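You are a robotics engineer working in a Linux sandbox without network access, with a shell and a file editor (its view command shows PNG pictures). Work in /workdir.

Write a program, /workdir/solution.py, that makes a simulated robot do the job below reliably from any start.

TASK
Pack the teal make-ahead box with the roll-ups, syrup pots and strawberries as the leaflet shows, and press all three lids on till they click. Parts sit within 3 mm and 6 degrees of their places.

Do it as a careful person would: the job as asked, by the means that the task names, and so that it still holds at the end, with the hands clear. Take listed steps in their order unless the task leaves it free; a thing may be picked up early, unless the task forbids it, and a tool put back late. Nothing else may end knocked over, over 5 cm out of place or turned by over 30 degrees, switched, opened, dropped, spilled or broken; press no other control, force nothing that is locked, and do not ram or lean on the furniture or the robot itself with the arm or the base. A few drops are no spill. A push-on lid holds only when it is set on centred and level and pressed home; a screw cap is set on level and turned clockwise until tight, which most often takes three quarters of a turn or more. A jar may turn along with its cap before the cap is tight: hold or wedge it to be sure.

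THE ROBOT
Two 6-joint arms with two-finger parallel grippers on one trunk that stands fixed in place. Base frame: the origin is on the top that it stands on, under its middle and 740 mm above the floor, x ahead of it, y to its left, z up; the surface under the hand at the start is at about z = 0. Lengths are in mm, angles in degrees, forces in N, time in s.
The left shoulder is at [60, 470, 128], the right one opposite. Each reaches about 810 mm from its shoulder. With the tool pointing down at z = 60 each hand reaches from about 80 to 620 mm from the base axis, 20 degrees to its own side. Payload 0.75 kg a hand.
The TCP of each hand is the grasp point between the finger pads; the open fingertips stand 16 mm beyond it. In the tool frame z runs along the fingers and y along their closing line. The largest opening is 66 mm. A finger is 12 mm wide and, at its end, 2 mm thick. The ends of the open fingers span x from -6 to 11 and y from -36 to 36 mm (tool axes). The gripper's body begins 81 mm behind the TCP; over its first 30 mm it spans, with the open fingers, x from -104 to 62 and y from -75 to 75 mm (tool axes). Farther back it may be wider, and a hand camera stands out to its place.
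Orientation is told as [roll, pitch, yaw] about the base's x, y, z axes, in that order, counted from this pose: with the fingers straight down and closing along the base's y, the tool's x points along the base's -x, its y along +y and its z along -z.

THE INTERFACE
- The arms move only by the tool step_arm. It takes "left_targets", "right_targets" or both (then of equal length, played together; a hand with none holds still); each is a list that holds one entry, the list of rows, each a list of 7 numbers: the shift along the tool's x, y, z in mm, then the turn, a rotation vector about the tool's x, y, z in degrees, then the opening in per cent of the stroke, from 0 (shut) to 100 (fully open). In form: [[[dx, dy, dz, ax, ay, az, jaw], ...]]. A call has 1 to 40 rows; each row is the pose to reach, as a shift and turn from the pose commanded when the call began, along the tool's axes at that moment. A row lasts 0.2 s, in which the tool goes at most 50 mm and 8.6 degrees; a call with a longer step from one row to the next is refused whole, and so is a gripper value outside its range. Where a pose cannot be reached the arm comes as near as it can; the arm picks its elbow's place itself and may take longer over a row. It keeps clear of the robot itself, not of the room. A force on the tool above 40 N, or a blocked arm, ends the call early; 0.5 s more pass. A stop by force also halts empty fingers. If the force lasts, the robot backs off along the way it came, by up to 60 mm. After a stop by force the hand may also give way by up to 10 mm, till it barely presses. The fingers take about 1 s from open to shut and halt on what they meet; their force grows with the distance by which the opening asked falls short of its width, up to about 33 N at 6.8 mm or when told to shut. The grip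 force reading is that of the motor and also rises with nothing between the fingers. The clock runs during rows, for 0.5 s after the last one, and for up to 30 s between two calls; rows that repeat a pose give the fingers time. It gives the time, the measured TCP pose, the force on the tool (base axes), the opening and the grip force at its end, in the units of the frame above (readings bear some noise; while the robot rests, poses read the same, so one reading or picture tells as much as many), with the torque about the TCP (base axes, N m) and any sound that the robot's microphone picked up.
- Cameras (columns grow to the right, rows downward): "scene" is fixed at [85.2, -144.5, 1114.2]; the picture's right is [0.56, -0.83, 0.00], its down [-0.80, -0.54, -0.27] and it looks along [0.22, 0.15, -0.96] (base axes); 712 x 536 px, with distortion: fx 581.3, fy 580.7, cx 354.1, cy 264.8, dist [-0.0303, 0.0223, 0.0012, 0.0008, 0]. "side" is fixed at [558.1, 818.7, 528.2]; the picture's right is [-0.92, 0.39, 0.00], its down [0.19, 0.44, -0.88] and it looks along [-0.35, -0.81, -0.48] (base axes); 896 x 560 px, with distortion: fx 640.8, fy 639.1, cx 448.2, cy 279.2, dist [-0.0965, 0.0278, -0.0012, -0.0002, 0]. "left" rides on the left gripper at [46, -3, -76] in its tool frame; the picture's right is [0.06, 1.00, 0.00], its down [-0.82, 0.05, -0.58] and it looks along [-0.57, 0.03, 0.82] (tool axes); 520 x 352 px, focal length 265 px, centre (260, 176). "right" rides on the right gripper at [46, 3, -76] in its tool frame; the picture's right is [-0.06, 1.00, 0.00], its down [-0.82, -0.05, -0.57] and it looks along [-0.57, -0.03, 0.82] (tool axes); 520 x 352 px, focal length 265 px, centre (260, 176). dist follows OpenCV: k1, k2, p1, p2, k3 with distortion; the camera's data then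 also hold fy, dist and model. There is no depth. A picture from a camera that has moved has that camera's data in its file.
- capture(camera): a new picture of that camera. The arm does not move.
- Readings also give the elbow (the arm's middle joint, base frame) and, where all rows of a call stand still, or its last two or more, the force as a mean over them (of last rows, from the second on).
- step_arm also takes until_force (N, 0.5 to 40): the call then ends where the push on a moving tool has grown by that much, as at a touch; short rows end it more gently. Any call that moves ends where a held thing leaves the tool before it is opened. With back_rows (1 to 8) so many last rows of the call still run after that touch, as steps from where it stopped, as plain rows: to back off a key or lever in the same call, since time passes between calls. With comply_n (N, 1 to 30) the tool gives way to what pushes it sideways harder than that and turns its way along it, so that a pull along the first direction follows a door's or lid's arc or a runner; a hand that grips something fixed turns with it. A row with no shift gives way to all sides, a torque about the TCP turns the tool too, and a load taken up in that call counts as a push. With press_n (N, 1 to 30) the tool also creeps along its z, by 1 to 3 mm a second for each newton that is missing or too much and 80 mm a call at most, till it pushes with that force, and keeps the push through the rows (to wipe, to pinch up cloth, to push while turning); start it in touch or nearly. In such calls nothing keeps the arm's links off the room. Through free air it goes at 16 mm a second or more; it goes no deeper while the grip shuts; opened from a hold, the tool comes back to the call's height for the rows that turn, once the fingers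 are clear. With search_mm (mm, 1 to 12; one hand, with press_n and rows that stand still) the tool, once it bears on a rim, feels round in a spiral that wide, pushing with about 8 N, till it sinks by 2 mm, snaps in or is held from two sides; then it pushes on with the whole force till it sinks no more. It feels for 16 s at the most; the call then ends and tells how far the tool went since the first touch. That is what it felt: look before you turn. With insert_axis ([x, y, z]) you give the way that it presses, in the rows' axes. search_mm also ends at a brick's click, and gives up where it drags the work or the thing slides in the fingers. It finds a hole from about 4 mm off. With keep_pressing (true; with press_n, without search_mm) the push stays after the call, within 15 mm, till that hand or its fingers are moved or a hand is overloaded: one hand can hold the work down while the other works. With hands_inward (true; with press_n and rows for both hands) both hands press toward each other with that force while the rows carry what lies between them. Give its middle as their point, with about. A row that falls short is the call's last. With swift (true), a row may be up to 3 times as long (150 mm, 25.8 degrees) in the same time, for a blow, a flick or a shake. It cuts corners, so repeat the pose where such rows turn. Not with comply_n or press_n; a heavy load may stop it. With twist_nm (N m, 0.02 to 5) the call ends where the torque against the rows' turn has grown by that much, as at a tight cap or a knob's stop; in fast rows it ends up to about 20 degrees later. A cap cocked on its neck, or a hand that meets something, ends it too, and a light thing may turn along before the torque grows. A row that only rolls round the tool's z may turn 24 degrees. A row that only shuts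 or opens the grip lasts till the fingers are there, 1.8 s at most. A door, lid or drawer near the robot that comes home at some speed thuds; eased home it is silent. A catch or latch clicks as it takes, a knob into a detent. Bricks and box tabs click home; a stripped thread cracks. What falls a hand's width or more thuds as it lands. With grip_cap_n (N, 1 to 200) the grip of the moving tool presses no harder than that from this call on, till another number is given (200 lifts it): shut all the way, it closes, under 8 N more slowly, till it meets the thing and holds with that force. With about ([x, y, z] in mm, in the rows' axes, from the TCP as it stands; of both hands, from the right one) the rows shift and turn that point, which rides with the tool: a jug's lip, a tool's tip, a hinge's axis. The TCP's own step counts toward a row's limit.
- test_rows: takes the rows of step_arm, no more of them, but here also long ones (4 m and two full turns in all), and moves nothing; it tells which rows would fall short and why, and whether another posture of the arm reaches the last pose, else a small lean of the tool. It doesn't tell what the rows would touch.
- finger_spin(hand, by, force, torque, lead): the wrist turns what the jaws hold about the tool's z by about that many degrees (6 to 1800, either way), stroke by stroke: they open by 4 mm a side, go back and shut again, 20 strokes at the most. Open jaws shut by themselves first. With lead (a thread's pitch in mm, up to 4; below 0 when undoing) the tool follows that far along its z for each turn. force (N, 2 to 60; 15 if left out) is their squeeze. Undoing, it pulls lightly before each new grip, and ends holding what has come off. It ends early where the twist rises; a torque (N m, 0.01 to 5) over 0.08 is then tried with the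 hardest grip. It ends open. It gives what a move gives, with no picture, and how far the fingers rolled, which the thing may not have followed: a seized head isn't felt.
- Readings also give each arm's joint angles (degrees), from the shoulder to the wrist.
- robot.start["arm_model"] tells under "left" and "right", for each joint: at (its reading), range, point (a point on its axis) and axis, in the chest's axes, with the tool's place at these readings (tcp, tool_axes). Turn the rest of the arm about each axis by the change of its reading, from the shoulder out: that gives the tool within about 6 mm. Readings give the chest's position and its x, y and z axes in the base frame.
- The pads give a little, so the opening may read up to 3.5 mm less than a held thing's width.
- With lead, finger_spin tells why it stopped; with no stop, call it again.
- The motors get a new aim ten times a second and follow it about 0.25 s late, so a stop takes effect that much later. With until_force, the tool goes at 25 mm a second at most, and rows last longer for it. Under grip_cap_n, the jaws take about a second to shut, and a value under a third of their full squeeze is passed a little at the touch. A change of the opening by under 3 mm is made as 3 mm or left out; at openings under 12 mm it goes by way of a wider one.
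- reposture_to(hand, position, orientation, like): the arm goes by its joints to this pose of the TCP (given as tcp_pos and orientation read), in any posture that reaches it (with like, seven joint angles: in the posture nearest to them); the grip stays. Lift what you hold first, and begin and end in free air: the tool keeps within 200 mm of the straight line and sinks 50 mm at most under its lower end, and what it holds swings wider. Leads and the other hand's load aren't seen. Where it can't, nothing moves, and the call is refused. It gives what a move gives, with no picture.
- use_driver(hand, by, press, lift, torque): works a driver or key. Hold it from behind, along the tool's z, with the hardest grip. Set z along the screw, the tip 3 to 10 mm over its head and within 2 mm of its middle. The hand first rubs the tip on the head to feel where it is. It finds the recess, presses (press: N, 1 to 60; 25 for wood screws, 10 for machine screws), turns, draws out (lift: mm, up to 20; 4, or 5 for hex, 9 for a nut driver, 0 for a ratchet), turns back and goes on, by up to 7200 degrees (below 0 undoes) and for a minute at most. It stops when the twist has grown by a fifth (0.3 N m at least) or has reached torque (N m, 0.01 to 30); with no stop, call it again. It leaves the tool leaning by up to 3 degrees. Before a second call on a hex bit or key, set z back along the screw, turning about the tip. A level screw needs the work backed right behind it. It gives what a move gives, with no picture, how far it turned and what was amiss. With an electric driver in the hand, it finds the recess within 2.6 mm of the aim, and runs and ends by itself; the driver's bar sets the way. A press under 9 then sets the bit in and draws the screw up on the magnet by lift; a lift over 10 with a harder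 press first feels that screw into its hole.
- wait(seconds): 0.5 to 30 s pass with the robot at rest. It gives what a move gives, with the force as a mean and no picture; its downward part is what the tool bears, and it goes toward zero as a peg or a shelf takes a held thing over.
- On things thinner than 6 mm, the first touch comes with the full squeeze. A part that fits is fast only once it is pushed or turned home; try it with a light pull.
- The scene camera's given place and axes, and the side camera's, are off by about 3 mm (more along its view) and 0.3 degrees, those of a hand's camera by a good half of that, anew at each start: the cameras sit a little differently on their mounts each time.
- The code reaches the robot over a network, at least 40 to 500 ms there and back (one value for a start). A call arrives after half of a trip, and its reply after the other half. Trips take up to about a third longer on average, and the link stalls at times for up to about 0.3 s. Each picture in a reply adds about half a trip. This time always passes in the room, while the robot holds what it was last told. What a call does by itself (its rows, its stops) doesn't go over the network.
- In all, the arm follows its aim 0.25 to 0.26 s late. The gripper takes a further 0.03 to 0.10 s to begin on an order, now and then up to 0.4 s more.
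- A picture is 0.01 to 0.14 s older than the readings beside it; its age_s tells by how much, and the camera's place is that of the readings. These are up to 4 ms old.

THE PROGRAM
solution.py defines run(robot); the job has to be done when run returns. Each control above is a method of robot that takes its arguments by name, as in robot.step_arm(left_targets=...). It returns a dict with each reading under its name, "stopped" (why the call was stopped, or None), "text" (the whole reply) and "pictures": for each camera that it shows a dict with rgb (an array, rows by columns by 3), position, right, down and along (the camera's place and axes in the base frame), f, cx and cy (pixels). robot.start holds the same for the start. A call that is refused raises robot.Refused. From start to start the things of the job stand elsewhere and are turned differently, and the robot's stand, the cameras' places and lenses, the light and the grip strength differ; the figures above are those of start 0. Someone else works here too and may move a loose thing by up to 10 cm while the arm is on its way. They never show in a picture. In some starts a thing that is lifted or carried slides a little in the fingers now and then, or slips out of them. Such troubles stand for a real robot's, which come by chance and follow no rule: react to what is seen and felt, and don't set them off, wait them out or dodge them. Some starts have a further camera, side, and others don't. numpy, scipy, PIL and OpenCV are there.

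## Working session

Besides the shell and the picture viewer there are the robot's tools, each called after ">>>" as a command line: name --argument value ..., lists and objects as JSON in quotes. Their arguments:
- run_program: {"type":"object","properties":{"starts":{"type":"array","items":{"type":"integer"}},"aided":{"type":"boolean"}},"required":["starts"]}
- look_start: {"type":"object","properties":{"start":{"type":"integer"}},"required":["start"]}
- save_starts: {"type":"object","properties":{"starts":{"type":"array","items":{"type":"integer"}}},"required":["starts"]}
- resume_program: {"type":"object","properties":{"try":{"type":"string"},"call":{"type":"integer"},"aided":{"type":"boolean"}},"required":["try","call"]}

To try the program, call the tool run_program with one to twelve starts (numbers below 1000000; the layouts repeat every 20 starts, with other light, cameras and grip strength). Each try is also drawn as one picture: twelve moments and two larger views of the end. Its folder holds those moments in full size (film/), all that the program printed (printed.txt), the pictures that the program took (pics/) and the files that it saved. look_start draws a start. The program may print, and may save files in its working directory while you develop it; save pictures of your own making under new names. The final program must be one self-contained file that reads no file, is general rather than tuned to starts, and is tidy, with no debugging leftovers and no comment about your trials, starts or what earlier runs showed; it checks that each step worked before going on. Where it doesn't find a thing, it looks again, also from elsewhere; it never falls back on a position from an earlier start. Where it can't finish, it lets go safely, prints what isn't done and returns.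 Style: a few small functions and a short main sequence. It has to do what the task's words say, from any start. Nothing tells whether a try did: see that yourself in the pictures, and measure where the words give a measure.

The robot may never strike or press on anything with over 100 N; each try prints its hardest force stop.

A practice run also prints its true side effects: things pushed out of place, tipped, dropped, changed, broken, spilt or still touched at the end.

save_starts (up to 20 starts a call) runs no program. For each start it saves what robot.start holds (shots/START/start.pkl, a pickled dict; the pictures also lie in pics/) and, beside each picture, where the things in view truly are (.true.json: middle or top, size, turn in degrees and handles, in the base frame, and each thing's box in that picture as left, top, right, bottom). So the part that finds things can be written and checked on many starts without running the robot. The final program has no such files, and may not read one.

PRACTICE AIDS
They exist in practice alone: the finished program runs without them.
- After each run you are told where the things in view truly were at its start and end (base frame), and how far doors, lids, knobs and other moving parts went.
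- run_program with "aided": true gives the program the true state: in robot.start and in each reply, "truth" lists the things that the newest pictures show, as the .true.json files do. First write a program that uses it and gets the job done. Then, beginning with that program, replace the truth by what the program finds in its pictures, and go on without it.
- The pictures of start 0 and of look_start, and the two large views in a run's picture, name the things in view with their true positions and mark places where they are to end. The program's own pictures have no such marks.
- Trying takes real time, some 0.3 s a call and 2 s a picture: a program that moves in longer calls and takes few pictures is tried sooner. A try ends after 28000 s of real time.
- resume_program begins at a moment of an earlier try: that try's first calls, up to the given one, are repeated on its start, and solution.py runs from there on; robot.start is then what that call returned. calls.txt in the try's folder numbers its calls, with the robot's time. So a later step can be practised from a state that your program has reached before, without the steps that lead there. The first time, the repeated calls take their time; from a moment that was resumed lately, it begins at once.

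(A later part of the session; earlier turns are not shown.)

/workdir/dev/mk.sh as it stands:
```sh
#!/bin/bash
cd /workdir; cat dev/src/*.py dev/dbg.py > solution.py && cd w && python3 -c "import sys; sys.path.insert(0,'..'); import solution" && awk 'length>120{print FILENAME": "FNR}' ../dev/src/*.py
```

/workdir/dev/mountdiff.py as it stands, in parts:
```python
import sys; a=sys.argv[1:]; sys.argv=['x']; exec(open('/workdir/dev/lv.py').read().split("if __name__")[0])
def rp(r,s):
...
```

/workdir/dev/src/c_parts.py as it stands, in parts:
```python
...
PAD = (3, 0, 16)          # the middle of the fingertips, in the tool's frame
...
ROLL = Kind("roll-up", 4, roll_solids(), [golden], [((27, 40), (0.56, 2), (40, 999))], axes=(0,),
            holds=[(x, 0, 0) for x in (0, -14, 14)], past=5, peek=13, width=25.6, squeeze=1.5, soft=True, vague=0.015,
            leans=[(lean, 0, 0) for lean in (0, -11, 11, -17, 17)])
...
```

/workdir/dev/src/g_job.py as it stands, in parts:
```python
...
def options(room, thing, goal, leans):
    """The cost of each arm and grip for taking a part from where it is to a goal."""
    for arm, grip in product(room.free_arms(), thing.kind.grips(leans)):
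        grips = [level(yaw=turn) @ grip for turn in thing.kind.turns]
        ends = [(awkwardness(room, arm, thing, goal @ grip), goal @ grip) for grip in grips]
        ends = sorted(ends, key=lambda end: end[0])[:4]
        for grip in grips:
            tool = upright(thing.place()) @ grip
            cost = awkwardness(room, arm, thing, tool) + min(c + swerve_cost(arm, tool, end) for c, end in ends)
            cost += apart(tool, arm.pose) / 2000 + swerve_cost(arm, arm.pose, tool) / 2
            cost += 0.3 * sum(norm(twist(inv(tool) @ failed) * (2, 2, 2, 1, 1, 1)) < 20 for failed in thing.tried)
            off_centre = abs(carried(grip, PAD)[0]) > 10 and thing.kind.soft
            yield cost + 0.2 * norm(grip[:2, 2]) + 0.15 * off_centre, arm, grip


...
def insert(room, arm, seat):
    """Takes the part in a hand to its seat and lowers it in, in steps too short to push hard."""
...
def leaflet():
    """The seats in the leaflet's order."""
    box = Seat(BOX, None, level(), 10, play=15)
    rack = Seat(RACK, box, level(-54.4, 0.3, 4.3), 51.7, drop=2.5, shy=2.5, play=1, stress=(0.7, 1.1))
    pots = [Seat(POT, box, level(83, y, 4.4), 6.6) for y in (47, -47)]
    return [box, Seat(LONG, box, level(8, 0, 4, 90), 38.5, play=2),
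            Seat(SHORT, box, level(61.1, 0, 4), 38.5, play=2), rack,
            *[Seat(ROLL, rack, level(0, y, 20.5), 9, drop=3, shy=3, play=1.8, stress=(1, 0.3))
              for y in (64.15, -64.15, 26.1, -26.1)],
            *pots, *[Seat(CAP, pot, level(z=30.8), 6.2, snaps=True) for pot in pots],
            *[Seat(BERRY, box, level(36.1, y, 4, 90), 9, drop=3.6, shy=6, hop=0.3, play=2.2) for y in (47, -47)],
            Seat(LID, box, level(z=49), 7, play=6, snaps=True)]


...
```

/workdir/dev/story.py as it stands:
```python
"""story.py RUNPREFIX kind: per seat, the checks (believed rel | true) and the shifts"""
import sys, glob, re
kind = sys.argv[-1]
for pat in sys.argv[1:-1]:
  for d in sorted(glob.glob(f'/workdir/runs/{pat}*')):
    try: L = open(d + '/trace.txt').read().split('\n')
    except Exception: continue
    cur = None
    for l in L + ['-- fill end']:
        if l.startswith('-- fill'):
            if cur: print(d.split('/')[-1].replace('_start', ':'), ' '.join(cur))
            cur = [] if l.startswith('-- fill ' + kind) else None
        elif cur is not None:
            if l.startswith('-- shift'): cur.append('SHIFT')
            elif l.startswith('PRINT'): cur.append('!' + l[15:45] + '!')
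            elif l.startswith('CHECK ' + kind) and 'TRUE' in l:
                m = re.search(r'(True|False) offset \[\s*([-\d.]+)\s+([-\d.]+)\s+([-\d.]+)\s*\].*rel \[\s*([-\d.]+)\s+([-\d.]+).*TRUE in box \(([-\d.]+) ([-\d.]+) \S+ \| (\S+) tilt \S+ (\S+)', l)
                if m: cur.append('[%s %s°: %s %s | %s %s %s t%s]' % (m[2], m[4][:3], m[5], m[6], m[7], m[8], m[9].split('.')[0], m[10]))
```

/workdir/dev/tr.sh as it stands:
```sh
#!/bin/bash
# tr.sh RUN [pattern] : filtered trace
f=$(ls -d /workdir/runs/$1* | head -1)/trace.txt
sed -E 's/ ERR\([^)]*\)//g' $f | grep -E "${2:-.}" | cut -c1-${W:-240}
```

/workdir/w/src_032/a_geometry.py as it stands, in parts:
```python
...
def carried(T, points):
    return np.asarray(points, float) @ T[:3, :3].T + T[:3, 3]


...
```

```bash
cd /workdir; python3 dev/story.py 042 strawberry | cut -c1-700; W=170 dev/tr.sh 042_start85 | awk '/fill roll-up/{c++} c>=1' | sed -E 's/LOOK ([0-9]+) (#[0-9]+) (left|right) [0-9.]+s:.*(roll-up[^;]*<[^;]*).*/LOOK \1 \3 \4/' | head -32; for r in 86 91 92; do grep -A3 "^-- grasp roll" runs/042_start$r/trace.txt >/dev/null; grep -E "grip_cap_n': 1.5" -A2 runs/042_start$r/trace.txt | sed -E 's/LOOK ([0-9]+) (#[0-9]+) (left|right) [0-9.]+s:.*(roll-up[^;]*<[^;]*).*/LOOK \1 \3 \4/' | cut -c1-130; done
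```

```text
042:86 [1.31 0.7°: -0.8 -1. | 37.0 46.0 89 t0] SHIFT [0.53 0.3°: 0.5 -0.3 | 36.0 47.0 88 t0] SHIFT [1.04 0.1°: -0.5 -0.9 | 36.0 46.0 88 t0] SHIFT [7.11 5.3°: -3. 6.5 | 28.0 43.0 93 t29] SHIFT [0.94 0.5°: -0.7 0.6 | 34.0 45.0 88 t29] SHIFT [0.8 1.0°: -0.4 0.7 | 34.0 46.0 86 t29] SHIFT [0.44 0.6°: 0.1 -0.4 | 36.0 47.0 81 t29]
042:86 [1.2 0.3°: 1.2 -0.1 | 36.0 -45.0 90 t0] SHIFT [0.43 1.0°: 0.1 0.4 | 36.0 -46.0 91 t0] SHIFT [1.63 0.6°: 0.9 -1.4 | 38.0 -46.0 91 t0] SHIFT [0.67 1.2°: 0.1 0.7 | 36.0 -47.0 91 t0] SHIFT [0.79 1.1°: -0.4 0.7 | 36.0 -47.0 91 t0] SHIFT [1.39 1.3°: 1.4 -0.2 | 36.0 -45.0 91 t0] SHIFT [0.52 0.8°: 0.5 0.2 | 36.0 -46.0 91 t0]
042:91 [1.8 0.8°: -1. -1.5 | 37.0 46.0 90 t0] SHIFT [1.38 1.1°: -0.7 1.2 | 34.0 47.0 90 t0] SHIFT [1.45 0.4°: 1. -1. | 36.0 48.0 89 t0] SHIFT [0.3 0.4°: 0.1 -0.3 | 36.0 47.0 89 t0]
042:91 [1.44 0.5°: 1. -1. | 37.2 -45.7 90 t0] SHIFT [2.98 0.7°: 0.9 2.9 | 33.2 -45.6 91 t0] SHIFT [1.51 1.0°: 0.4 -1.4 | 37.2 -46.7 91 t0] SHIFT [0.75 1.7°: 0.7 0.2 | 36.2 -46.6 92 t0] SHIFT [0.97 1.8°: 0.5 -0.8 | 37.2 -46.7 93 t0] SHIFT [1.08 2.6°: 0.8 0.7 | 35.2 -46.6 93 t0] SHIFT [0.56 1.8°: 0. -0.6 | 37.2 -46.7 92 t0]
042:92 [1.54 1.2°: -0.9 -1.3 | 36.0 47.0 91 t0] SHIFT [0.99 1.1°: -0. -1. | 37.0 48.0 91 t0] SHIFT [0.9 0.8°: 0.7 0.6 | 35.0 48.0 90 t0] SHIFT [0.84 0.4°: 0.7 -0.4 | 36.0 48.0 90 t0] SHIFT [0.38 0.1°: -0.2 0.3 | 34.0 47.0 89 t0]
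042:92 [2.08 0.3°: 2.1 -0.1 | 36.0 -45.0 90 t0] SHIFT [1.54 1.0°: 1.5 -0.3 | 36.0 -45.0 91 t0] SHIFT [1.76 1.0°: 1.7 0.5 | 35.0 -45.0 91 t0] SHIFT [1.75 0.7°: 1.7 -0.1 | 36.0 -45.0 91 t0] SHIFT [1.81 2.4°: 1.8 -0.3 | 36.0 -46.0 93 t0] SHIFT [2.47 1.0°: 2.4 -0.6 | 36.0 -45.0 92 t0] SHIFT [1.5 0.9°: 1.5 -0.1 | 36.0 -45.0 91 t0] SHIFT [1.85 1.8°: 1.8 0.3 | 35.0 -45.0 92 t0] SHIFT [0.97 2.4°: 0.9 -0.3 | 36.0 -46.0 93 t0] SHIFT !the strawberry could not be pu! ! strawberry, box lid!
-- fill roll-up
-- approach roll-up left
  #173 t=262 r (207.1 -140.6 211.5 | -69.9 tilt 31.9) o66.0 F[2.1, 2.3, 0.4] g0.1    miss [0.5 0.  0.3]
  #174 t=264 l (349.3 272.5 134.9 | 90.1 tilt 17.0) o66.0 F[3.4, -2.2, -0.8] g0.0    miss [ 0.9  0.4 -0.8]
LOOK 65 left roll-up <0.89/0.89/0 0.88/0.88/0>
  #176 t=266 l (337.2 250.4 94.7 | 90.1 tilt 16.9) o66.0 F[1.0, 0.2, 2.3] g0.0    miss [ 1.1  0.5 -0.6]
LOOK 66 left roll-up <0.92/0.92/0 0.92/0.92/0>
CHECK roll-up False offset [181.13   2.13   0.32] tries 0 rel [ 172.2 -181.2    2.1   -0.     0.     0.3]
-- grasp roll-up left
  #178 t=268 l (336.6 250.2 93.5 | 90.6 tilt 17.1) o41.8 F[-1.4, 0.1, 0.7] g0.2   
  #179 t=270 l (324.2 249.5 56.0 | 90.5 tilt 17.0) o41.8 F[0.2, -0.7, 1.4] g0.1 {'until_force': 15}   miss [ 0.1 -0.2  0.2]
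LOOK 67 left roll-up <0.84/0.85/0 0.85/0.86/0>
  #181 t=273 l (317.0 236.8 33.4 | 90.4 tilt 17.1) o41.8 F[0.2, -0.8, 1.0] g0.0 {'until_force': 15}   miss [-0.3  0.1  0.2]
  #182 t=275 l (315.9 236.4 31.6 | 90.6 tilt 17.2) o24.1 F[1.7, -0.4, 2.7] g1.1 {'grip_cap_n': 1.5}  
  #183 t=277 l (315.3 236.2 56.6 | 90.6 tilt 17.2) o24.1 F[-0.5, 1.0, -2.0] g1.5    miss [-0.6 -0.2 -0.1]
LOOK 68 left roll-up <0.35/0.35/4 0.41/0.40/5 0.64/0.63/5> d[  0.    1.1  -3.6   0.1 -15.4  -4. ]
-- insert roll-up left
-- carry roll-up left
  #185 t=280 l (315.8 234.7 136.6 | 90.4 tilt 17.6) o21.8 F[-0.5, 0.0, -2.0] g3.8    miss [-0.3 -0.9 -0.1]
  #186 t=284 l (135.2 66.4 122.5 | 94.3 tilt 23.2) o21.8 F[0.7, -2.8, 0.2] g4.1    miss [-0.4 -1.1  0.6]
LOOK 69 left roll-up NO <0.07/0.07/0 0.09/0.10/1 0.15/0.16/2>
LOOK 70 right roll-up NO <0.31/0.33/0>
  #189 t=294 l (317.3 241.3 31.5 | 94.8 tilt 23.5) o20.4 F[-0.9, 1.4, 3.7] g3.1    miss [ 0.4  1.8 -0.2]
-- let_go roll-up left
  #190 t=296 l (316.8 241.3 31.5 | 94.8 tilt 23.7) o41.8 F[-0.6, 0.5, -0.5] g0.0   
  #191 t=298 l (336.2 260.6 94.9 | 94.7 tilt 24.0) o41.8 F[-0.6, -0.5, -2.4] g0.1    miss [-0.6 -0.3 -0.5]
PRINT Setback: the roll-up has tipped in the fingers
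-- recover
  #192 t=300 l (353.3 279.7 159.7 | 94.4 tilt 24.1) o41.8 F[0.4, -0.6, -2.1] g0.1   
-- approach roll-up left
  #193 t=302 l (349.1 273.5 134.9 | 90.6 tilt 17.1) o66.0 F[-2.6, 1.1, -0.4] g0.0    miss [ 0.9 -0.2 -0.8]
LOOK 71 left roll-up <0.54/0.52/0 0.53/0.52/0>
  #188 t=293 l (304.7 233.8 31.2 | 93.4 tilt 17.5) o23.4 F[-0.1, -0.4, 0.0] g1.7 {'grip_cap_n': 1.5}  
  #189 t=295 l (304.5 232.7 55.4 | 93.3 tilt 17.9) o23.4 F[0.0, 0.0, -2.1] g1.6    miss [-0.2 -1.1 -0.8]
LOOK 70 left roll-up <0.96/0.96/2 0.96/0.96/1>
--
  #219 t=339 l (357.7 236.2 33.1 | 93.6 tilt 17.0) o23.5 F[-2.0, 2.8, 0.5] g1.6 {'grip_cap_n': 1.5}  
  #220 t=341 l (357.1 236.0 58.0 | 93.5 tilt 16.6) o23.5 F[0.4, 0.0, -2.3] g1.6    miss [-0.6 -0.1 -0.2]
LOOK 83 left roll-up <0.92/0.91/1 0.92/0.91/1>
--
  #250 t=385 l (415.7 240.2 33.0 | 93.5 tilt 11.2) o21.6 F[-1.7, 1.2, 0.4] g1.4 {'grip_cap_n': 1.5}  
  #251 t=386 l (415.1 239.6 57.3 | 93.5 tilt 11.0) o21.4 F[0.1, 0.1, -2.0] g3.2    miss [-0.5 -0.6 -0.6]
LOOK 96 left roll-up <0.96/0.96/1 0.96/0.96/0>
--
  #281 t=433 l (471.6 243.4 28.5 | 93.4 tilt 11.4) o21.5 F[-0.3, 0.9, 0.1] g6.9 {'grip_cap_n': 1.5}  
  #282 t=435 l (470.0 241.8 52.6 | 93.2 tilt 11.3) o21.6 F[0.7, -0.3, -2.3] g3.3    miss [-1.6 -1.6 -1. ]
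LOOK 109 left roll-up <0.93/0.93/1 0.93/0.93/0> ERR(-1.8 -3.9 -0.5|-0.0)
  #187 t=282 l (317.3 252.0 30.4 | 90.8 tilt 17.2) o20.2 F[1.5, -1.0, 3.4] g1.6 {'grip_cap_n': 1.5}  
  #188 t=284 l (318.4 250.7 54.5 | 90.4 tilt 17.1) o20.5 F[0.5, -0.3, -2.3] g3.5    miss [ 1.1 -1.2 -0.9]
LOOK 70 left roll-up <0.97/0.96/2 0.97/0.96/1>
--
  #218 t=324 l (370.1 249.5 34.5 | 90.8 tilt 17.4) o23.6 F[0.6, 0.0, -0.7] g1.3 {'grip_cap_n': 1.5}  
  #219 t=326 l (371.2 248.3 60.2 | 90.9 tilt 17.6) o23.6 F[-0.3, -0.3, -3.0] g1.6    miss [ 1.1 -1.2  0.7]
LOOK 83 left roll-up <0.94/0.94/1 0.94/0.94/1>
--
  #271 t=390 l (426.7 252.3 31.6 | 91.0 tilt 11.3) o23.4 F[-0.8, 0.3, -0.2] g1.5 {'grip_cap_n': 1.5}  
  #272 t=392 l (426.2 252.3 55.4 | 91.2 tilt 11.0) o23.4 F[0.8, 0.0, -2.2] g1.9    miss [-0.4 -0.  -1.2]
LOOK 105 left roll-up <0.98/0.98/1 0.98/0.98/1>
--
  #302 t=435 l (484.2 253.4 31.0 | 91.1 tilt 11.0) o23.6 F[0.2, -0.5, 1.4] g2.0 {'grip_cap_n': 1.5}  
  #303 t=437 l (483.2 253.1 54.1 | 90.8 tilt 11.1) o23.6 F[-0.2, -0.2, -2.1] g1.5    miss [-1.  -0.3 -1.9]
LOOK 118 left roll-up <0.98/0.98/1 0.98/0.98/1>
  #198 t=340 l (315.8 235.7 30.6 | 90.5 tilt 17.4) o20.4 F[0.2, -0.3, 4.0] g2.3 {'grip_cap_n': 1.5}  
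  #199 t=342 l (315.3 234.9 54.0 | 90.6 tilt 17.7) o21.2 F[0.6, 0.7, -2.0] g3.8    miss [-0.5 -0.8 -1.6]
LOOK 75 left roll-up <0.95/0.95/2 0.95/0.95/1>
--
  #229 t=390 l (366.4 236.0 31.8 | 90.3 tilt 17.1) o23.6 F[-1.1, 0.5, -0.5] g1.4 {'grip_cap_n': 1.5}  
  #230 t=392 l (365.6 236.6 53.8 | 90.3 tilt 17.0) o23.6 F[0.9, 0.0, -2.4] g1.8    miss [-0.8  0.6 -3. ]
LOOK 88 left roll-up <0.96/0.96/1 0.96/0.96/1>
--
  #262 t=441 l (423.0 238.5 32.2 | 90.3 tilt 10.9) o23.3 F[-2.7, 2.1, 0.1] g1.7 {'grip_cap_n': 1.5}  
  #263 t=443 l (421.2 238.8 55.0 | 90.1 tilt 10.6) o23.3 F[0.2, -0.3, -3.6] g1.2    miss [-1.8  0.3 -2.2]
LOOK 101 left roll-up <0.96/0.96/1 0.96/0.96/1> ERR(-3.2 1.7 0.2|0.2)
--
  #294 t=494 l (482.0 237.0 31.7 | 90.6 tilt 11.3) o23.6 F[0.2, 0.6, 0.6] g0.8 {'grip_cap_n': 1.5}  
  #295 t=496 l (480.1 236.6 56.6 | 90.5 tilt 11.6) o23.6 F[1.0, 0.3, -3.4] g1.4    miss [-1.9 -0.4 -0.1]
LOOK 114 left roll-up <0.95/0.95/1 0.95/0.95/0>
```

```bash
cd /workdir && cat > /tmp/e.py <<'E'
import sys; sys.path.insert(0,'/workdir/dev'); from ed import *
sub('c','''holds=[(x, 0, 0) for x in (0, -14, 14)], past=5, peek=13''','''holds=[(0, 0, 0), (-9, 0, 1.5), (9, 0, 1.5)], past=5, peek=13''')
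sub('g','''            off_centre = abs(carried(grip, PAD)[0]) > 10 and thing.kind.soft
''','''            off_centre = thing.kind.soft and abs(carried(grip, PAD)[0]) > 5
''')
sub('g','* (2, 2, 2, 1, 1, 1)) < 20 for failed','* (3, 3, 3, 1, 1, 1)) < 20 for failed')
sub('g','hop=0.3, play=2.2)','hop=0.3, play=2)')
E
python3 /tmp/e.py; dev/mk.sh
```

```text
../dev/src/c_parts.py: 190
```

>>> run_program --starts '[85,95,96,97,98,99,100,101,102,103,104,105]' --aided true

```text
start 85: the program ran to its end; ended at 996 s after 607 calls; force stops 0; side effects: none; picture: runs/043_start85/film.png
truly, at the start (base frame, mm): make-ahead box middle [294.0, -12.0, 28.0], turned -5.0 degrees; long divider middle [283.0, -260.0, 27.0], turned -90.0 degrees; short divider middle [243.0, -225.0, 27.0], turned -90.0 degrees; roll-up rack middle [410.0, 380.0, 24.0], turned -90.0 degrees; french toast roll-up middle [485.0, 254.0, 22.0], turned 108.0 degrees; french toast roll-up middle [430.0, 225.0, 22.0], turned -90.0 degrees; french toast roll-up middle [374.0, 225.0, 22.0], turned -90.0 degrees; french toast roll-up middle [318.0, 225.0, 22.0], turned -90.0 degrees; syrup pot middle [260.0, 410.0, 21.0], turned -90.0 degrees; garnish strawberry middle [253.0, 260.0, 21.0], turned -90.0 degrees; syrup pot middle [260.0, 335.0, 21.0], turned -90.0 degrees; garnish strawberry middle [253.0, 185.0, 21.0], turned -90.0 degrees; syrup pot lid middle [112.0, -308.0, 5.0], turned -100.0 degrees; syrup pot lid middle [255.0, -425.0, 9.0], turned -90.0 degrees; make-ahead box lid middle [415.0, -315.0, 18.0], turned -90.0 degrees; roll-up tray middle [365.0, 295.0, 9.0], turned -90.0 degrees
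truly, at the end (base frame, mm): make-ahead box middle [199.0, 3.0, 28.0], turned -89.0 degrees; long divider middle [199.0, -5.0, 27.0], turned -180.0 degrees; short divider middle [200.0, -58.0, 27.0], turned -89.0 degrees; roll-up rack middle [198.0, 58.0, 24.0], turned -90.0 degrees; french toast roll-up middle [225.0, 56.0, 21.0], turned 90.0 degrees; french toast roll-up middle [172.0, 56.0, 21.0], turned -90.0 degrees; french toast roll-up middle [263.0, 58.0, 21.0], turned -90.0 degrees; french toast roll-up middle [135.0, 58.0, 21.0], turned -90.0 degrees; syrup pot middle [154.0, -80.0, 21.0], turned -149.0 degrees; garnish strawberry middle [153.0, -36.0, 20.0], turned -1.0 degrees; syrup pot middle [248.0, -79.0, 21.0], turned -76.0 degrees; garnish strawberry middle [246.0, -34.0, 20.0], turned 0.0 degrees; syrup pot lid middle [248.0, -79.0, 35.0], turned -36.0 degrees; syrup pot lid middle [154.0, -80.0, 35.0], turned -37.0 degrees; make-ahead box lid middle [199.0, 3.0, 62.0], turned -89.0 degrees; box lid tray middle [365.0, -315.0, 8.0], turned -90.0 degrees
Setback: stopped in row 5 (left hand): the force on the tool changed by as much as was asked; the commanded pose now lies on the row's line, as far along as the tool got
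Setback: the roll-up is not between the fingers
The box is packed and its three lids have clicked.

start 95: the program ran to its end; ended at 963 s after 570 calls; force stops 0; side effects: none; picture: runs/043_start95/film.png
truly, at the start (base frame, mm): make-ahead box middle [336.0, -10.0, 28.0], turned -84.0 degrees; long divider middle [283.0, -260.0, 27.0], turned -90.0 degrees; short divider middle [243.0, -225.0, 27.0], turned -90.0 degrees; roll-up rack middle [410.0, 380.0, 24.0], turned -90.0 degrees; french toast roll-up middle [484.0, 225.0, 22.0], turned -90.0 degrees; french toast roll-up middle [428.0, 225.0, 22.0], turned -90.0 degrees; french toast roll-up middle [372.0, 225.0, 22.0], turned -90.0 degrees; french toast roll-up middle [316.0, 225.0, 22.0], turned -90.0 degrees; syrup pot middle [254.0, 420.0, 21.0], turned -49.0 degrees; garnish strawberry middle [253.0, 260.0, 21.0], turned -90.0 degrees; syrup pot middle [260.0, 335.0, 21.0], turned -90.0 degrees; garnish strawberry middle [253.0, 185.0, 21.0], turned -90.0 degrees; syrup pot lid middle [132.0, -354.0, 5.0], turned 161.0 degrees; syrup pot lid middle [255.0, -425.0, 9.0], turned -90.0 degrees; make-ahead box lid middle [415.0, -315.0, 18.0], turned -90.0 degrees; roll-up tray middle [365.0, 295.0, 9.0], turned -90.0 degrees
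truly, at the end (base frame, mm): make-ahead box middle [189.0, 1.0, 28.0], turned -90.0 degrees; long divider middle [189.0, -7.0, 27.0], turned 0.0 degrees; short divider middle [188.0, -60.0, 27.0], turned -90.0 degrees; roll-up rack middle [189.0, 56.0, 24.0], turned -90.0 degrees; french toast roll-up middle [216.0, 56.0, 21.0], turned 90.0 degrees; french toast roll-up middle [162.0, 55.0, 21.0], turned -90.0 degrees; french toast roll-up middle [254.0, 56.0, 21.0], turned -90.0 degrees; french toast roll-up middle [124.0, 56.0, 21.0], turned -90.0 degrees; syrup pot middle [142.0, -82.0, 21.0], turned -125.0 degrees; garnish strawberry middle [143.0, -35.0, 20.0], turned -1.0 degrees; syrup pot middle [235.0, -82.0, 21.0], turned -89.0 degrees; garnish strawberry middle [235.0, -35.0, 20.0], turned 0.0 degrees; syrup pot lid middle [236.0, -82.0, 36.0], turned -109.0 degrees; syrup pot lid middle [142.0, -82.0, 36.0], turned -30.0 degrees; make-ahead box lid middle [189.0, 1.0, 62.0], turned -90.0 degrees; box lid tray middle [365.0, -315.0, 8.0], turned -90.0 degrees
Setback: the box is not where it was
The box is packed and its three lids have clicked.

start 96: the program ran to its end; ended at 891 s after 554 calls; force stops 0; side effects: none; picture: runs/043_start96/film.png
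truly, at the start (base frame, mm): make-ahead box middle [338.0, 88.0, 28.0], turned -96.0 degrees; long divider middle [283.0, -160.0, 27.0], turned -90.0 degrees; short divider middle [243.0, -125.0, 27.0], turned -90.0 degrees; roll-up rack middle [410.0, 480.0, 24.0], turned -90.0 degrees; french toast roll-up middle [484.0, 325.0, 22.0], turned -90.0 degrees; french toast roll-up middle [428.0, 325.0, 22.0], turned -90.0 degrees; french toast roll-up middle [372.0, 325.0, 22.0], turned -90.0 degrees; french toast roll-up middle [316.0, 325.0, 22.0], turned -90.0 degrees; syrup pot middle [281.0, 517.0, 21.0], turned -117.0 degrees; garnish strawberry middle [253.0, 360.0, 21.0], turned -90.0 degrees; syrup pot middle [260.0, 435.0, 21.0], turned -90.0 degrees; garnish strawberry middle [253.0, 285.0, 21.0], turned -90.0 degrees; syrup pot lid middle [75.0, -299.0, 5.0], turned -66.0 degrees; syrup pot lid middle [247.0, -334.0, 9.0], turned -33.0 degrees; make-ahead box lid middle [415.0, -215.0, 18.0], turned -90.0 degrees; roll-up tray middle [365.0, 395.0, 9.0], turned -90.0 degrees
truly, at the end (base frame, mm): make-ahead box middle [196.0, 79.0, 28.0], turned -90.0 degrees; long divider middle [196.0, 72.0, 27.0], turned -180.0 degrees; short divider middle [197.0, 19.0, 27.0], turned -90.0 degrees; roll-up rack middle [196.0, 133.0, 24.0], turned -90.0 degrees; french toast roll-up middle [221.0, 135.0, 21.0], turned -90.0 degrees; french toast roll-up middle [169.0, 133.0, 21.0], turned -90.0 degrees; french toast roll-up middle [259.0, 133.0, 21.0], turned -90.0 degrees; french toast roll-up middle [131.0, 133.0, 21.0], turned -90.0 degrees; syrup pot middle [149.0, -5.0, 21.0], turned 133.0 degrees; garnish strawberry middle [150.0, 42.0, 20.0], turned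 0.0 degrees; syrup pot middle [244.0, -4.0, 21.0], turned -152.0 degrees; garnish strawberry middle [243.0, 42.0, 20.0], turned 1.0 degrees; syrup pot lid middle [149.0, -5.0, 36.0], turned -80.0 degrees; syrup pot lid middle [244.0, -4.0, 36.0], turned 12.0 degrees; make-ahead box lid middle [196.0, 79.0, 63.0], turned -90.0 degrees; roll-up tray middle [365.0, 395.0, 9.0], turned -90.0 degrees
Setback: stopped in row 6 (left hand): the held thing left the tool; the commanded pose is now the measured one
The box is packed and its three lids have clicked.

start 97: the program ran to its end; ended at 497 s after 216 calls; force stops 0; side effects: none; picture: runs/043_start97/film.png
truly, at the start (base frame, mm): make-ahead box middle [348.0, -4.0, 28.0], turned -1.0 degrees; long divider middle [205.0, -293.0, 23.0], turned 92.0 degrees; short divider middle [243.0, -225.0, 27.0], turned -90.0 degrees; roll-up rack middle [410.0, 380.0, 24.0], turned -90.0 degrees; french toast roll-up middle [484.0, 225.0, 22.0], turned -90.0 degrees; french toast roll-up middle [428.0, 225.0, 22.0], turned -90.0 degrees; french toast roll-up middle [372.0, 225.0, 22.0], turned -90.0 degrees; french toast roll-up middle [316.0, 225.0, 22.0], turned -90.0 degrees; syrup pot middle [260.0, 410.0, 21.0], turned -90.0 degrees; garnish strawberry middle [253.0, 260.0, 21.0], turned -90.0 degrees; syrup pot middle [260.0, 335.0, 21.0], turned -90.0 degrees; garnish strawberry middle [253.0, 185.0, 21.0], turned -90.0 degrees; syrup pot lid middle [100.0, -339.0, 5.0], turned -159.0 degrees; syrup pot lid middle [255.0, -425.0, 9.0], turned -90.0 degrees; make-ahead box lid middle [415.0, -315.0, 18.0], turned -90.0 degrees; roll-up tray middle [365.0, 295.0, 9.0], turned -90.0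 degrees
truly, at the end (base frame, mm): make-ahead box middle [191.0, 4.0, 28.0], turned -90.0 degrees; long divider middle [205.0, -293.0, 23.0], turned 92.0 degrees; short divider middle [243.0, -225.0, 27.0], turned -90.0 degrees; roll-up rack middle [410.0, 380.0, 24.0], turned -90.0 degrees; french toast roll-up middle [484.0, 225.0, 22.0], turned -90.0 degrees; french toast roll-up middle [428.0, 225.0, 22.0], turned -90.0 degrees; french toast roll-up middle [372.0, 225.0, 22.0], turned -90.0 degrees; french toast roll-up middle [316.0, 225.0, 22.0], turned -90.0 degrees; syrup pot middle [260.0, 410.0, 21.0], turned -90.0 degrees; garnish strawberry middle [253.0, 260.0, 21.0], turned -90.0 degrees; syrup pot middle [260.0, 335.0, 21.0], turned -90.0 degrees; garnish strawberry middle [253.0, 185.0, 21.0], turned -90.0 degrees; syrup pot lid middle [100.0, -339.0, 5.0], turned -159.0 degrees; syrup pot lid middle [255.0, -425.0, 9.0], turned -90.0 degrees; make-ahead box lid middle [415.0, -315.0, 18.0], turned -90.0 degrees; box lid tray middle [365.0, -315.0, 8.0], turned -90.0 degrees
Setback: the long divider is not where it was
Setback: the long divider is not where it was
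Setback: the long divider is not where it was
Setback: the long divider is not where it was
Setback: the long divider is not where it was
Setback: the long divider is not where it was
Setback: the long divider is not between the fingers
Setback: the long divider is not between the fingers
Setback: the long divider is not where it was
Setback: the long divider is not where it was
Stopped: the long divider could not be put in place
Not done: long divider, short divider, rack, roll-up, roll-up, roll-up, roll-up, syrup pot, syrup pot, pot lid, pot lid, strawberry, strawberry, box lid

start 98: the program ran to its end; ended at 1140 s after 649 calls; force stops 0; side effects: none; picture: runs/043_start98/film.png
truly, at the start (base frame, mm): make-ahead box middle [339.0, 92.0, 28.0], turned 7.0 degrees; long divider middle [162.0, -201.0, 23.0], turned -113.0 degrees; short divider middle [243.0, -125.0, 27.0], turned -90.0 degrees; roll-up rack middle [410.0, 480.0, 24.0], turned -90.0 degrees; french toast roll-up middle [484.0, 325.0, 22.0], turned -90.0 degrees; french toast roll-up middle [428.0, 325.0, 22.0], turned -90.0 degrees; french toast roll-up middle [372.0, 325.0, 22.0], turned -90.0 degrees; french toast roll-up middle [316.0, 325.0, 22.0], turned -90.0 degrees; syrup pot middle [260.0, 510.0, 21.0], turned -90.0 degrees; garnish strawberry middle [253.0, 360.0, 21.0], turned -90.0 degrees; syrup pot middle [260.0, 435.0, 21.0], turned -90.0 degrees; garnish strawberry middle [253.0, 285.0, 21.0], turned -90.0 degrees; syrup pot lid middle [245.0, -245.0, 9.0], turned -90.0 degrees; syrup pot lid middle [255.0, -325.0, 9.0], turned -90.0 degrees; make-ahead box lid middle [415.0, -215.0, 18.0], turned -90.0 degrees; box lid tray middle [365.0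, -215.0, 8.0], turned -90.0 degrees
truly, at the end (base frame, mm): make-ahead box middle [192.0, 79.0, 28.0], turned -90.0 degrees; long divider middle [192.0, 71.0, 27.0], turned 0.0 degrees; short divider middle [193.0, 18.0, 27.0], turned -90.0 degrees; roll-up rack middle [192.0, 134.0, 24.0], turned -90.0 degrees; french toast roll-up middle [217.0, 132.0, 21.0], turned -90.0 degrees; french toast roll-up middle [165.0, 132.0, 21.0], turned -90.0 degrees; french toast roll-up middle [255.0, 135.0, 21.0], turned -90.0 degrees; french toast roll-up middle [127.0, 132.0, 21.0], turned -90.0 degrees; syrup pot middle [145.0, -5.0, 21.0], turned 166.0 degrees; garnish strawberry middle [146.0, 42.0, 20.0], turned 2.0 degrees; syrup pot middle [240.0, -4.0, 21.0], turned -151.0 degrees; garnish strawberry middle [238.0, 42.0, 20.0], turned -2.0 degrees; syrup pot lid middle [240.0, -4.0, 36.0], turned -60.0 degrees; syrup pot lid middle [146.0, -5.0, 36.0], turned -44.0 degrees; make-ahead box lid middle [192.0, 79.0, 62.0], turned -90.0 degrees; roll-up tray middle [365.0, 395.0, 9.0], turned -90.0 degrees
The box is packed and its three lids have clicked.

start 99: the program ran to its end; ended at 994 s after 591 calls; force stops 0; side effects: none; picture: runs/043_start99/film.png
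truly, at the start (base frame, mm): make-ahead box middle [299.0, -30.0, 28.0], turned 3.0 degrees; long divider middle [283.0, -260.0, 27.0], turned -90.0 degrees; short divider middle [243.0, -225.0, 27.0], turned -90.0 degrees; roll-up rack middle [410.0, 380.0, 24.0], turned -90.0 degrees; french toast roll-up middle [484.0, 225.0, 22.0], turned -90.0 degrees; french toast roll-up middle [428.0, 225.0, 22.0], turned -90.0 degrees; french toast roll-up middle [372.0, 225.0, 22.0], turned -90.0 degrees; french toast roll-up middle [316.0, 225.0, 22.0], turned -90.0 degrees; syrup pot middle [260.0, 410.0, 21.0], turned -90.0 degrees; garnish strawberry middle [253.0, 260.0, 21.0], turned -90.0 degrees; syrup pot middle [260.0, 335.0, 21.0], turned -90.0 degrees; garnish strawberry middle [253.0, 185.0, 21.0], turned -90.0 degrees; syrup pot lid middle [94.0, -338.0, 5.0], turned -48.0 degrees; syrup pot lid middle [255.0, -425.0, 9.0], turned -90.0 degrees; make-ahead box lid middle [415.0, -315.0, 18.0], turned -90.0 degrees; roll-up tray middle [365.0, 295.0, 9.0], turned -90.0 degrees
truly, at the end (base frame, mm): make-ahead box middle [190.0, 0.0, 28.0], turned -90.0 degrees; long divider middle [190.0, -8.0, 27.0], turned 0.0 degrees; short divider middle [190.0, -61.0, 27.0], turned -90.0 degrees; roll-up rack middle [191.0, 54.0, 24.0], turned -90.0 degrees; french toast roll-up middle [217.0, 52.0, 21.0], turned 89.0 degrees; french toast roll-up middle [164.0, 54.0, 21.0], turned -91.0 degrees; french toast roll-up middle [256.0, 53.0, 21.0], turned -90.0 degrees; french toast roll-up middle [126.0, 54.0, 21.0], turned -90.0 degrees; syrup pot middle [143.0, -82.0, 21.0], turned -143.0 degrees; garnish strawberry middle [144.0, -37.0, 20.0], turned 0.0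 degrees; syrup pot middle [236.0, -84.0, 21.0], turned -73.0 degrees; garnish strawberry middle [237.0, -36.0, 20.0], turned -3.0 degrees; syrup pot lid middle [236.0, -83.0, 36.0], turned 28.0 degrees; syrup pot lid middle [143.0, -82.0, 35.0], turned -36.0 degrees; make-ahead box lid middle [190.0, -1.0, 63.0], turned -90.0 degrees; box lid tray middle [365.0, -315.0, 8.0], turned -90.0 degrees
The box is packed and its three lids have clicked.

start 100: the program ran to its end; ended at 1273 s after 605 calls; force stops 0; side effects: none; picture: runs/043_start100/film.png
truly, at the start (base frame, mm): make-ahead box middle [344.0, -11.0, 28.0], turned -83.0 degrees; long divider middle [283.0, -260.0, 27.0], turned -90.0 degrees; short divider middle [243.0, -225.0, 27.0], turned -90.0 degrees; roll-up rack middle [395.0, 359.0, 24.0], turned 87.0 degrees; french toast roll-up middle [484.0, 225.0, 22.0], turned -90.0 degrees; french toast roll-up middle [428.0, 225.0, 22.0], turned -90.0 degrees; french toast roll-up middle [372.0, 225.0, 22.0], turned -90.0 degrees; french toast roll-up middle [316.0, 225.0, 22.0], turned -90.0 degrees; syrup pot middle [260.0, 410.0, 21.0], turned -90.0 degrees; garnish strawberry middle [253.0, 260.0, 21.0], turned -90.0 degrees; syrup pot middle [260.0, 335.0, 21.0], turned -90.0 degrees; garnish strawberry middle [253.0, 185.0, 21.0], turned -90.0 degrees; syrup pot lid middle [132.0, -285.0, 5.0], turned 85.0 degrees; syrup pot lid middle [264.0, -447.0, 9.0], turned -79.0 degrees; make-ahead box lid middle [415.0, -315.0, 18.0], turned -90.0 degrees; make-ahead box leaflet middle [630.0, -10.0, 133.0], turned -90.0 degrees
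truly, at the end (base frame, mm): make-ahead box middle [190.0, 10.0, 28.0], turned -88.0 degrees; long divider middle [190.0, 2.0, 27.0], turned 2.0 degrees; short divider middle [192.0, -50.0, 27.0], turned -88.0 degrees; roll-up rack middle [188.0, 64.0, 24.0], turned 92.0 degrees; french toast roll-up middle [215.0, 64.0, 21.0], turned 92.0 degrees; french toast roll-up middle [161.0, 63.0, 21.0], turned -88.0 degrees; french toast roll-up middle [252.0, 66.0, 21.0], turned -88.0 degrees; french toast roll-up middle [124.0, 62.0, 21.0], turned -88.0 degrees; syrup pot middle [146.0, -74.0, 21.0], turned -148.0 degrees; garnish strawberry middle [145.0, -29.0, 20.0], turned 2.0 degrees; syrup pot middle [240.0, -71.0, 21.0], turned -86.0 degrees; garnish strawberry middle [237.0, -26.0, 20.0], turned 2.0 degrees; syrup pot lid middle [240.0, -71.0, 35.0], turned 132.0 degrees; syrup pot lid middle [146.0, -74.0, 35.0], turned -47.0 degrees; make-ahead box lid middle [190.0, 10.0, 62.0], turned -88.0 degrees; box lid tray middle [365.0, -315.0, 8.0], turned -90.0 degrees
Setback: the roll-up has tipped in the fingers
The box is packed and its three lids have clicked.

start 101: the program ran to its end; ended at 1350 s after 629 calls; force stops 0; side effects: none; picture: runs/043_start101/film.png
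truly, at the start (base frame, mm): make-ahead box middle [362.0, -19.0, 28.0], turned -93.0 degrees; long divider middle [130.0, -268.0, 23.0], turned -130.0 degrees; short divider middle [243.0, -225.0, 27.0], turned -90.0 degrees; roll-up rack middle [410.0, 380.0, 24.0], turned -90.0 degrees; french toast roll-up middle [484.0, 225.0, 22.0], turned -90.0 degrees; french toast roll-up middle [428.0, 225.0, 22.0], turned -90.0 degrees; french toast roll-up middle [372.0, 225.0, 22.0], turned -90.0 degrees; french toast roll-up middle [316.0, 225.0, 22.0], turned -90.0 degrees; syrup pot middle [240.0, 425.0, 21.0], turned 82.0 degrees; garnish strawberry middle [253.0, 260.0, 21.0], turned -90.0 degrees; syrup pot middle [260.0, 335.0, 21.0], turned -90.0 degrees; garnish strawberry middle [253.0, 185.0, 21.0], turned -90.0 degrees; syrup pot lid middle [245.0, -345.0, 9.0], turned -90.0 degrees; syrup pot lid middle [261.0, -447.0, 9.0], turned 12.0 degrees; make-ahead box lid middle [415.0, -315.0, 18.0], turned -90.0 degrees; roll-up tray middle [365.0, 295.0, 9.0], turned -90.0 degrees
truly, at the end (base frame, mm): make-ahead box middle [193.0, 12.0, 28.0], turned -89.0 degrees; long divider middle [193.0, 4.0, 27.0], turned -179.0 degrees; short divider middle [194.0, -48.0, 27.0], turned -89.0 degrees; roll-up rack middle [192.0, 65.0, 24.0], turned -89.0 degrees; french toast roll-up middle [218.0, 67.0, 21.0], turned -89.0 degrees; french toast roll-up middle [167.0, 66.0, 21.0], turned -89.0 degrees; french toast roll-up middle [255.0, 67.0, 21.0], turned -89.0 degrees; french toast roll-up middle [127.0, 64.0, 21.0], turned -89.0 degrees; syrup pot middle [148.0, -71.0, 21.0], turned 8.0 degrees; garnish strawberry middle [147.0, -26.0, 20.0], turned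 1.0 degrees; syrup pot middle [242.0, -69.0, 21.0], turned -76.0 degrees; garnish strawberry middle [241.0, -24.0, 20.0], turned 0.0 degrees; syrup pot lid middle [242.0, -69.0, 35.0], turned -44.0 degrees; syrup pot lid middle [147.0, -71.0, 36.0], turned 42.0 degrees; make-ahead box lid middle [193.0, 12.0, 62.0], turned -89.0 degrees; box lid tray middle [365.0, -315.0, 8.0], turned -90.0 degrees
The box is packed and its three lids have clicked.

start 102: the program ran to its end; ended at 1081 s after 610 calls; force stops 0; side effects: none; picture: runs/043_start102/film.png
truly, at the start (base frame, mm): make-ahead box middle [314.0, 85.0, 28.0], turned -93.0 degrees; long divider middle [283.0, -160.0, 27.0], turned -90.0 degrees; short divider middle [243.0, -125.0, 27.0], turned -90.0 degrees; roll-up rack middle [400.0, 489.0, 24.0], turned -90.0 degrees; french toast roll-up middle [474.0, 334.0, 22.0], turned -90.0 degrees; french toast roll-up middle [418.0, 334.0, 22.0], turned -90.0 degrees; french toast roll-up middle [362.0, 334.0, 22.0], turned -90.0 degrees; french toast roll-up middle [306.0, 334.0, 22.0], turned -90.0 degrees; syrup pot middle [250.0, 519.0, 21.0], turned -90.0 degrees; garnish strawberry middle [244.0, 369.0, 21.0], turned -90.0 degrees; syrup pot middle [266.0, 442.0, 21.0], turned -26.0 degrees; garnish strawberry middle [244.0, 294.0, 21.0], turned -90.0 degrees; syrup pot lid middle [104.0, -283.0, 5.0], turned -76.0 degrees; syrup pot lid middle [255.0, -325.0, 9.0], turned -90.0 degrees; make-ahead box lid middle [411.0, -180.0, 18.0], turned 89.0 degrees; box lid tray middle [365.0, -215.0, 8.0], turned -90.0 degrees
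truly, at the end (base frame, mm): make-ahead box middle [199.0, 77.0, 28.0], turned -89.0 degrees; long divider middle [199.0, 69.0, 27.0], turned -179.0 degrees; short divider middle [199.0, 17.0, 27.0], turned -89.0 degrees; roll-up rack middle [198.0, 133.0, 24.0], turned -89.0 degrees; french toast roll-up middle [223.0, 132.0, 21.0], turned -89.0 degrees; french toast roll-up middle [171.0, 132.0, 21.0], turned -89.0 degrees; french toast roll-up middle [263.0, 131.0, 21.0], turned -89.0 degrees; french toast roll-up middle [134.0, 131.0, 21.0], turned -89.0 degrees; syrup pot middle [154.0, -6.0, 21.0], turned 166.0 degrees; garnish strawberry middle [154.0, 40.0, 20.0], turned 2.0 degrees; syrup pot middle [247.0, -4.0, 21.0], turned -81.0 degrees; garnish strawberry middle [246.0, 41.0, 20.0], turned 0.0 degrees; syrup pot lid middle [247.0, -4.0, 35.0], turned -25.0 degrees; syrup pot lid middle [154.0, -6.0, 36.0], turned -50.0 degrees; make-ahead box lid middle [199.0, 77.0, 63.0], turned 91.0 degrees; roll-up tray middle [356.0, 404.0, 9.0], turned -90.0 degrees
Setback: the syrup pot goes in beside its slot
Setback: the syrup pot goes in beside its slot
Setback: stopped in row 9 (right hand): the held thing left the tool; the commanded pose is now the measured one
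The box is packed and its three lids have clicked.

start 103: the program ran to its end; ended at 1044 s after 550 calls; force stops 0; side effects: none; picture: runs/043_start103/film.png
truly, at the start (base frame, mm): make-ahead box middle [363.0, -4.0, 28.0], turned -92.0 degrees; long divider middle [283.0, -260.0, 27.0], turned -90.0 degrees; short divider middle [243.0, -225.0, 27.0], turned -90.0 degrees; roll-up rack middle [410.0, 380.0, 24.0], turned -90.0 degrees; french toast roll-up middle [484.0, 225.0, 22.0], turned -90.0 degrees; french toast roll-up middle [428.0, 225.0, 22.0], turned -90.0 degrees; french toast roll-up middle [372.0, 225.0, 22.0], turned -90.0 degrees; french toast roll-up middle [316.0, 225.0, 22.0], turned -90.0 degrees; syrup pot middle [239.0, 432.0, 21.0], turned -100.0 degrees; garnish strawberry middle [253.0, 260.0, 21.0], turned -90.0 degrees; syrup pot middle [260.0, 335.0, 21.0], turned -90.0 degrees; garnish strawberry middle [253.0, 185.0, 21.0], turned -90.0 degrees; syrup pot lid middle [140.0, -303.0, 5.0], turned 36.0 degrees; syrup pot lid middle [255.0, -425.0, 9.0], turned -90.0 degrees; make-ahead box lid middle [415.0, -315.0, 18.0], turned -90.0 degrees; roll-up tray middle [365.0, 295.0, 9.0], turned -90.0 degrees
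truly, at the end (base frame, mm): make-ahead box middle [193.0, 2.0, 28.0], turned -89.0 degrees; long divider middle [193.0, -6.0, 27.0], turned 1.0 degrees; short divider middle [194.0, -58.0, 27.0], turned -89.0 degrees; roll-up rack middle [192.0, 57.0, 24.0], turned -89.0 degrees; french toast roll-up middle [219.0, 57.0, 21.0], turned 91.0 degrees; french toast roll-up middle [167.0, 56.0, 21.0], turned -89.0 degrees; french toast roll-up middle [257.0, 58.0, 21.0], turned -89.0 degrees; french toast roll-up middle [129.0, 56.0, 21.0], turned -89.0 degrees; syrup pot middle [147.0, -81.0, 21.0], turned -175.0 degrees; garnish strawberry middle [148.0, -37.0, 20.0], turned 1.0 degrees; syrup pot middle [241.0, -79.0, 21.0], turned -75.0 degrees; garnish strawberry middle [239.0, -34.0, 20.0], turned 2.0 degrees; syrup pot lid middle [241.0, -79.0, 35.0], turned 82.0 degrees; syrup pot lid middle [147.0, -81.0, 35.0], turned -31.0 degrees; make-ahead box lid middle [193.0, 2.0, 63.0], turned -89.0 degrees; box lid tray middle [365.0, -315.0, 8.0], turned -90.0 degrees
The box is packed and its three lids have clicked.

start 104: the program ran to its end; ended at 951 s after 563 calls; force stops 0; side effects: none; picture: runs/043_start104/film.png
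truly, at the start (base frame, mm): make-ahead box middle [337.0, -18.0, 28.0], turned -92.0 degrees; long divider middle [283.0, -260.0, 27.0], turned -90.0 degrees; short divider middle [243.0, -225.0, 27.0], turned -90.0 degrees; roll-up rack middle [399.0, 349.0, 25.0], turned -87.0 degrees; french toast roll-up middle [484.0, 225.0, 22.0], turned -90.0 degrees; french toast roll-up middle [428.0, 225.0, 22.0], turned -90.0 degrees; french toast roll-up middle [372.0, 225.0, 22.0], turned -90.0 degrees; french toast roll-up middle [316.0, 225.0, 22.0], turned -90.0 degrees; syrup pot middle [269.0, 432.0, 21.0], turned 171.0 degrees; garnish strawberry middle [253.0, 260.0, 21.0], turned -90.0 degrees; syrup pot middle [260.0, 335.0, 21.0], turned -90.0 degrees; garnish strawberry middle [253.0, 185.0, 21.0], turned -90.0 degrees; syrup pot lid middle [109.0, -269.0, 5.0], turned -92.0 degrees; syrup pot lid middle [255.0, -425.0, 9.0], turned -90.0 degrees; make-ahead box lid middle [415.0, -315.0, 18.0], turned -90.0 degrees; roll-up tray middle [365.0, 295.0, 9.0], turned -90.0 degrees
truly, at the end (base frame, mm): make-ahead box middle [192.0, 3.0, 28.0], turned -89.0 degrees; long divider middle [192.0, -4.0, 27.0], turned 1.0 degrees; short divider middle [193.0, -57.0, 27.0], turned -90.0 degrees; roll-up rack middle [191.0, 58.0, 24.0], turned -89.0 degrees; french toast roll-up middle [218.0, 59.0, 21.0], turned 91.0 degrees; french toast roll-up middle [167.0, 57.0, 21.0], turned -89.0 degrees; french toast roll-up middle [255.0, 58.0, 21.0], turned -89.0 degrees; french toast roll-up middle [127.0, 58.0, 21.0], turned -89.0 degrees; syrup pot middle [146.0, -80.0, 21.0], turned 98.0 degrees; garnish strawberry middle [146.0, -34.0, 20.0], turned 1.0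 degrees; syrup pot middle [240.0, -78.0, 21.0], turned -88.0 degrees; garnish strawberry middle [238.0, -33.0, 20.0], turned 0.0 degrees; syrup pot lid middle [240.0, -78.0, 35.0], turned -61.0 degrees; syrup pot lid middle [146.0, -79.0, 36.0], turned -29.0 degrees; make-ahead box lid middle [192.0, 3.0, 63.0], turned -89.0 degrees; box lid tray middle [365.0, -315.0, 8.0], turned -90.0 degrees
The box is packed and its three lids have clicked.

start 105: the program ran to its end; ended at 1107 s after 635 calls; force stops 0; side effects: none; picture: runs/043_start105/film.png
truly, at the start (base frame, mm): make-ahead box middle [294.0, -12.0, 28.0], turned -5.0 degrees; long divider middle [283.0, -260.0, 27.0], turned -90.0 degrees; short divider middle [243.0, -225.0, 27.0], turned -90.0 degrees; roll-up rack middle [410.0, 380.0, 24.0], turned -90.0 degrees; french toast roll-up middle [485.0, 254.0, 22.0], turned 108.0 degrees; french toast roll-up middle [430.0, 225.0, 22.0], turned -90.0 degrees; french toast roll-up middle [374.0, 225.0, 22.0], turned -90.0 degrees; french toast roll-up middle [318.0, 225.0, 22.0], turned -90.0 degrees; syrup pot middle [260.0, 410.0, 21.0], turned -90.0 degrees; garnish strawberry middle [253.0, 260.0, 21.0], turned -90.0 degrees; syrup pot middle [260.0, 335.0, 21.0], turned -90.0 degrees; garnish strawberry middle [253.0, 185.0, 21.0], turned -90.0 degrees; syrup pot lid middle [112.0, -308.0, 5.0], turned -100.0 degrees; syrup pot lid middle [255.0, -425.0, 9.0], turned -90.0 degrees; make-ahead box lid middle [415.0, -315.0, 18.0], turned -90.0 degrees; roll-up tray middle [365.0, 295.0, 9.0], turned -90.0 degrees
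truly, at the end (base frame, mm): make-ahead box middle [200.0, 6.0, 28.0], turned -90.0 degrees; long divider middle [200.0, -1.0, 27.0], turned 0.0 degrees; short divider middle [201.0, -54.0, 27.0], turned -89.0 degrees; roll-up rack middle [200.0, 60.0, 24.0], turned -89.0 degrees; french toast roll-up middle [226.0, 60.0, 21.0], turned 91.0 degrees; french toast roll-up middle [175.0, 60.0, 21.0], turned -89.0 degrees; french toast roll-up middle [265.0, 61.0, 21.0], turned -89.0 degrees; french toast roll-up middle [137.0, 59.0, 21.0], turned -89.0 degrees; syrup pot middle [155.0, -76.0, 21.0], turned -150.0 degrees; garnish strawberry middle [153.0, -31.0, 20.0], turned 1.0 degrees; syrup pot middle [248.0, -76.0, 21.0], turned -75.0 degrees; garnish strawberry middle [245.0, -28.0, 20.0], turned -3.0 degrees; syrup pot lid middle [248.0, -76.0, 36.0], turned -69.0 degrees; syrup pot lid middle [155.0, -76.0, 35.0], turned -29.0 degrees; make-ahead box lid middle [200.0, 6.0, 62.0], turned -90.0 degrees; box lid tray middle [365.0, -315.0, 8.0], turned -90.0 degrees
Setback: the box is not where it was
Setback: the roll-up is not between the fingers
The box is packed and its three lids have clicked.
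```

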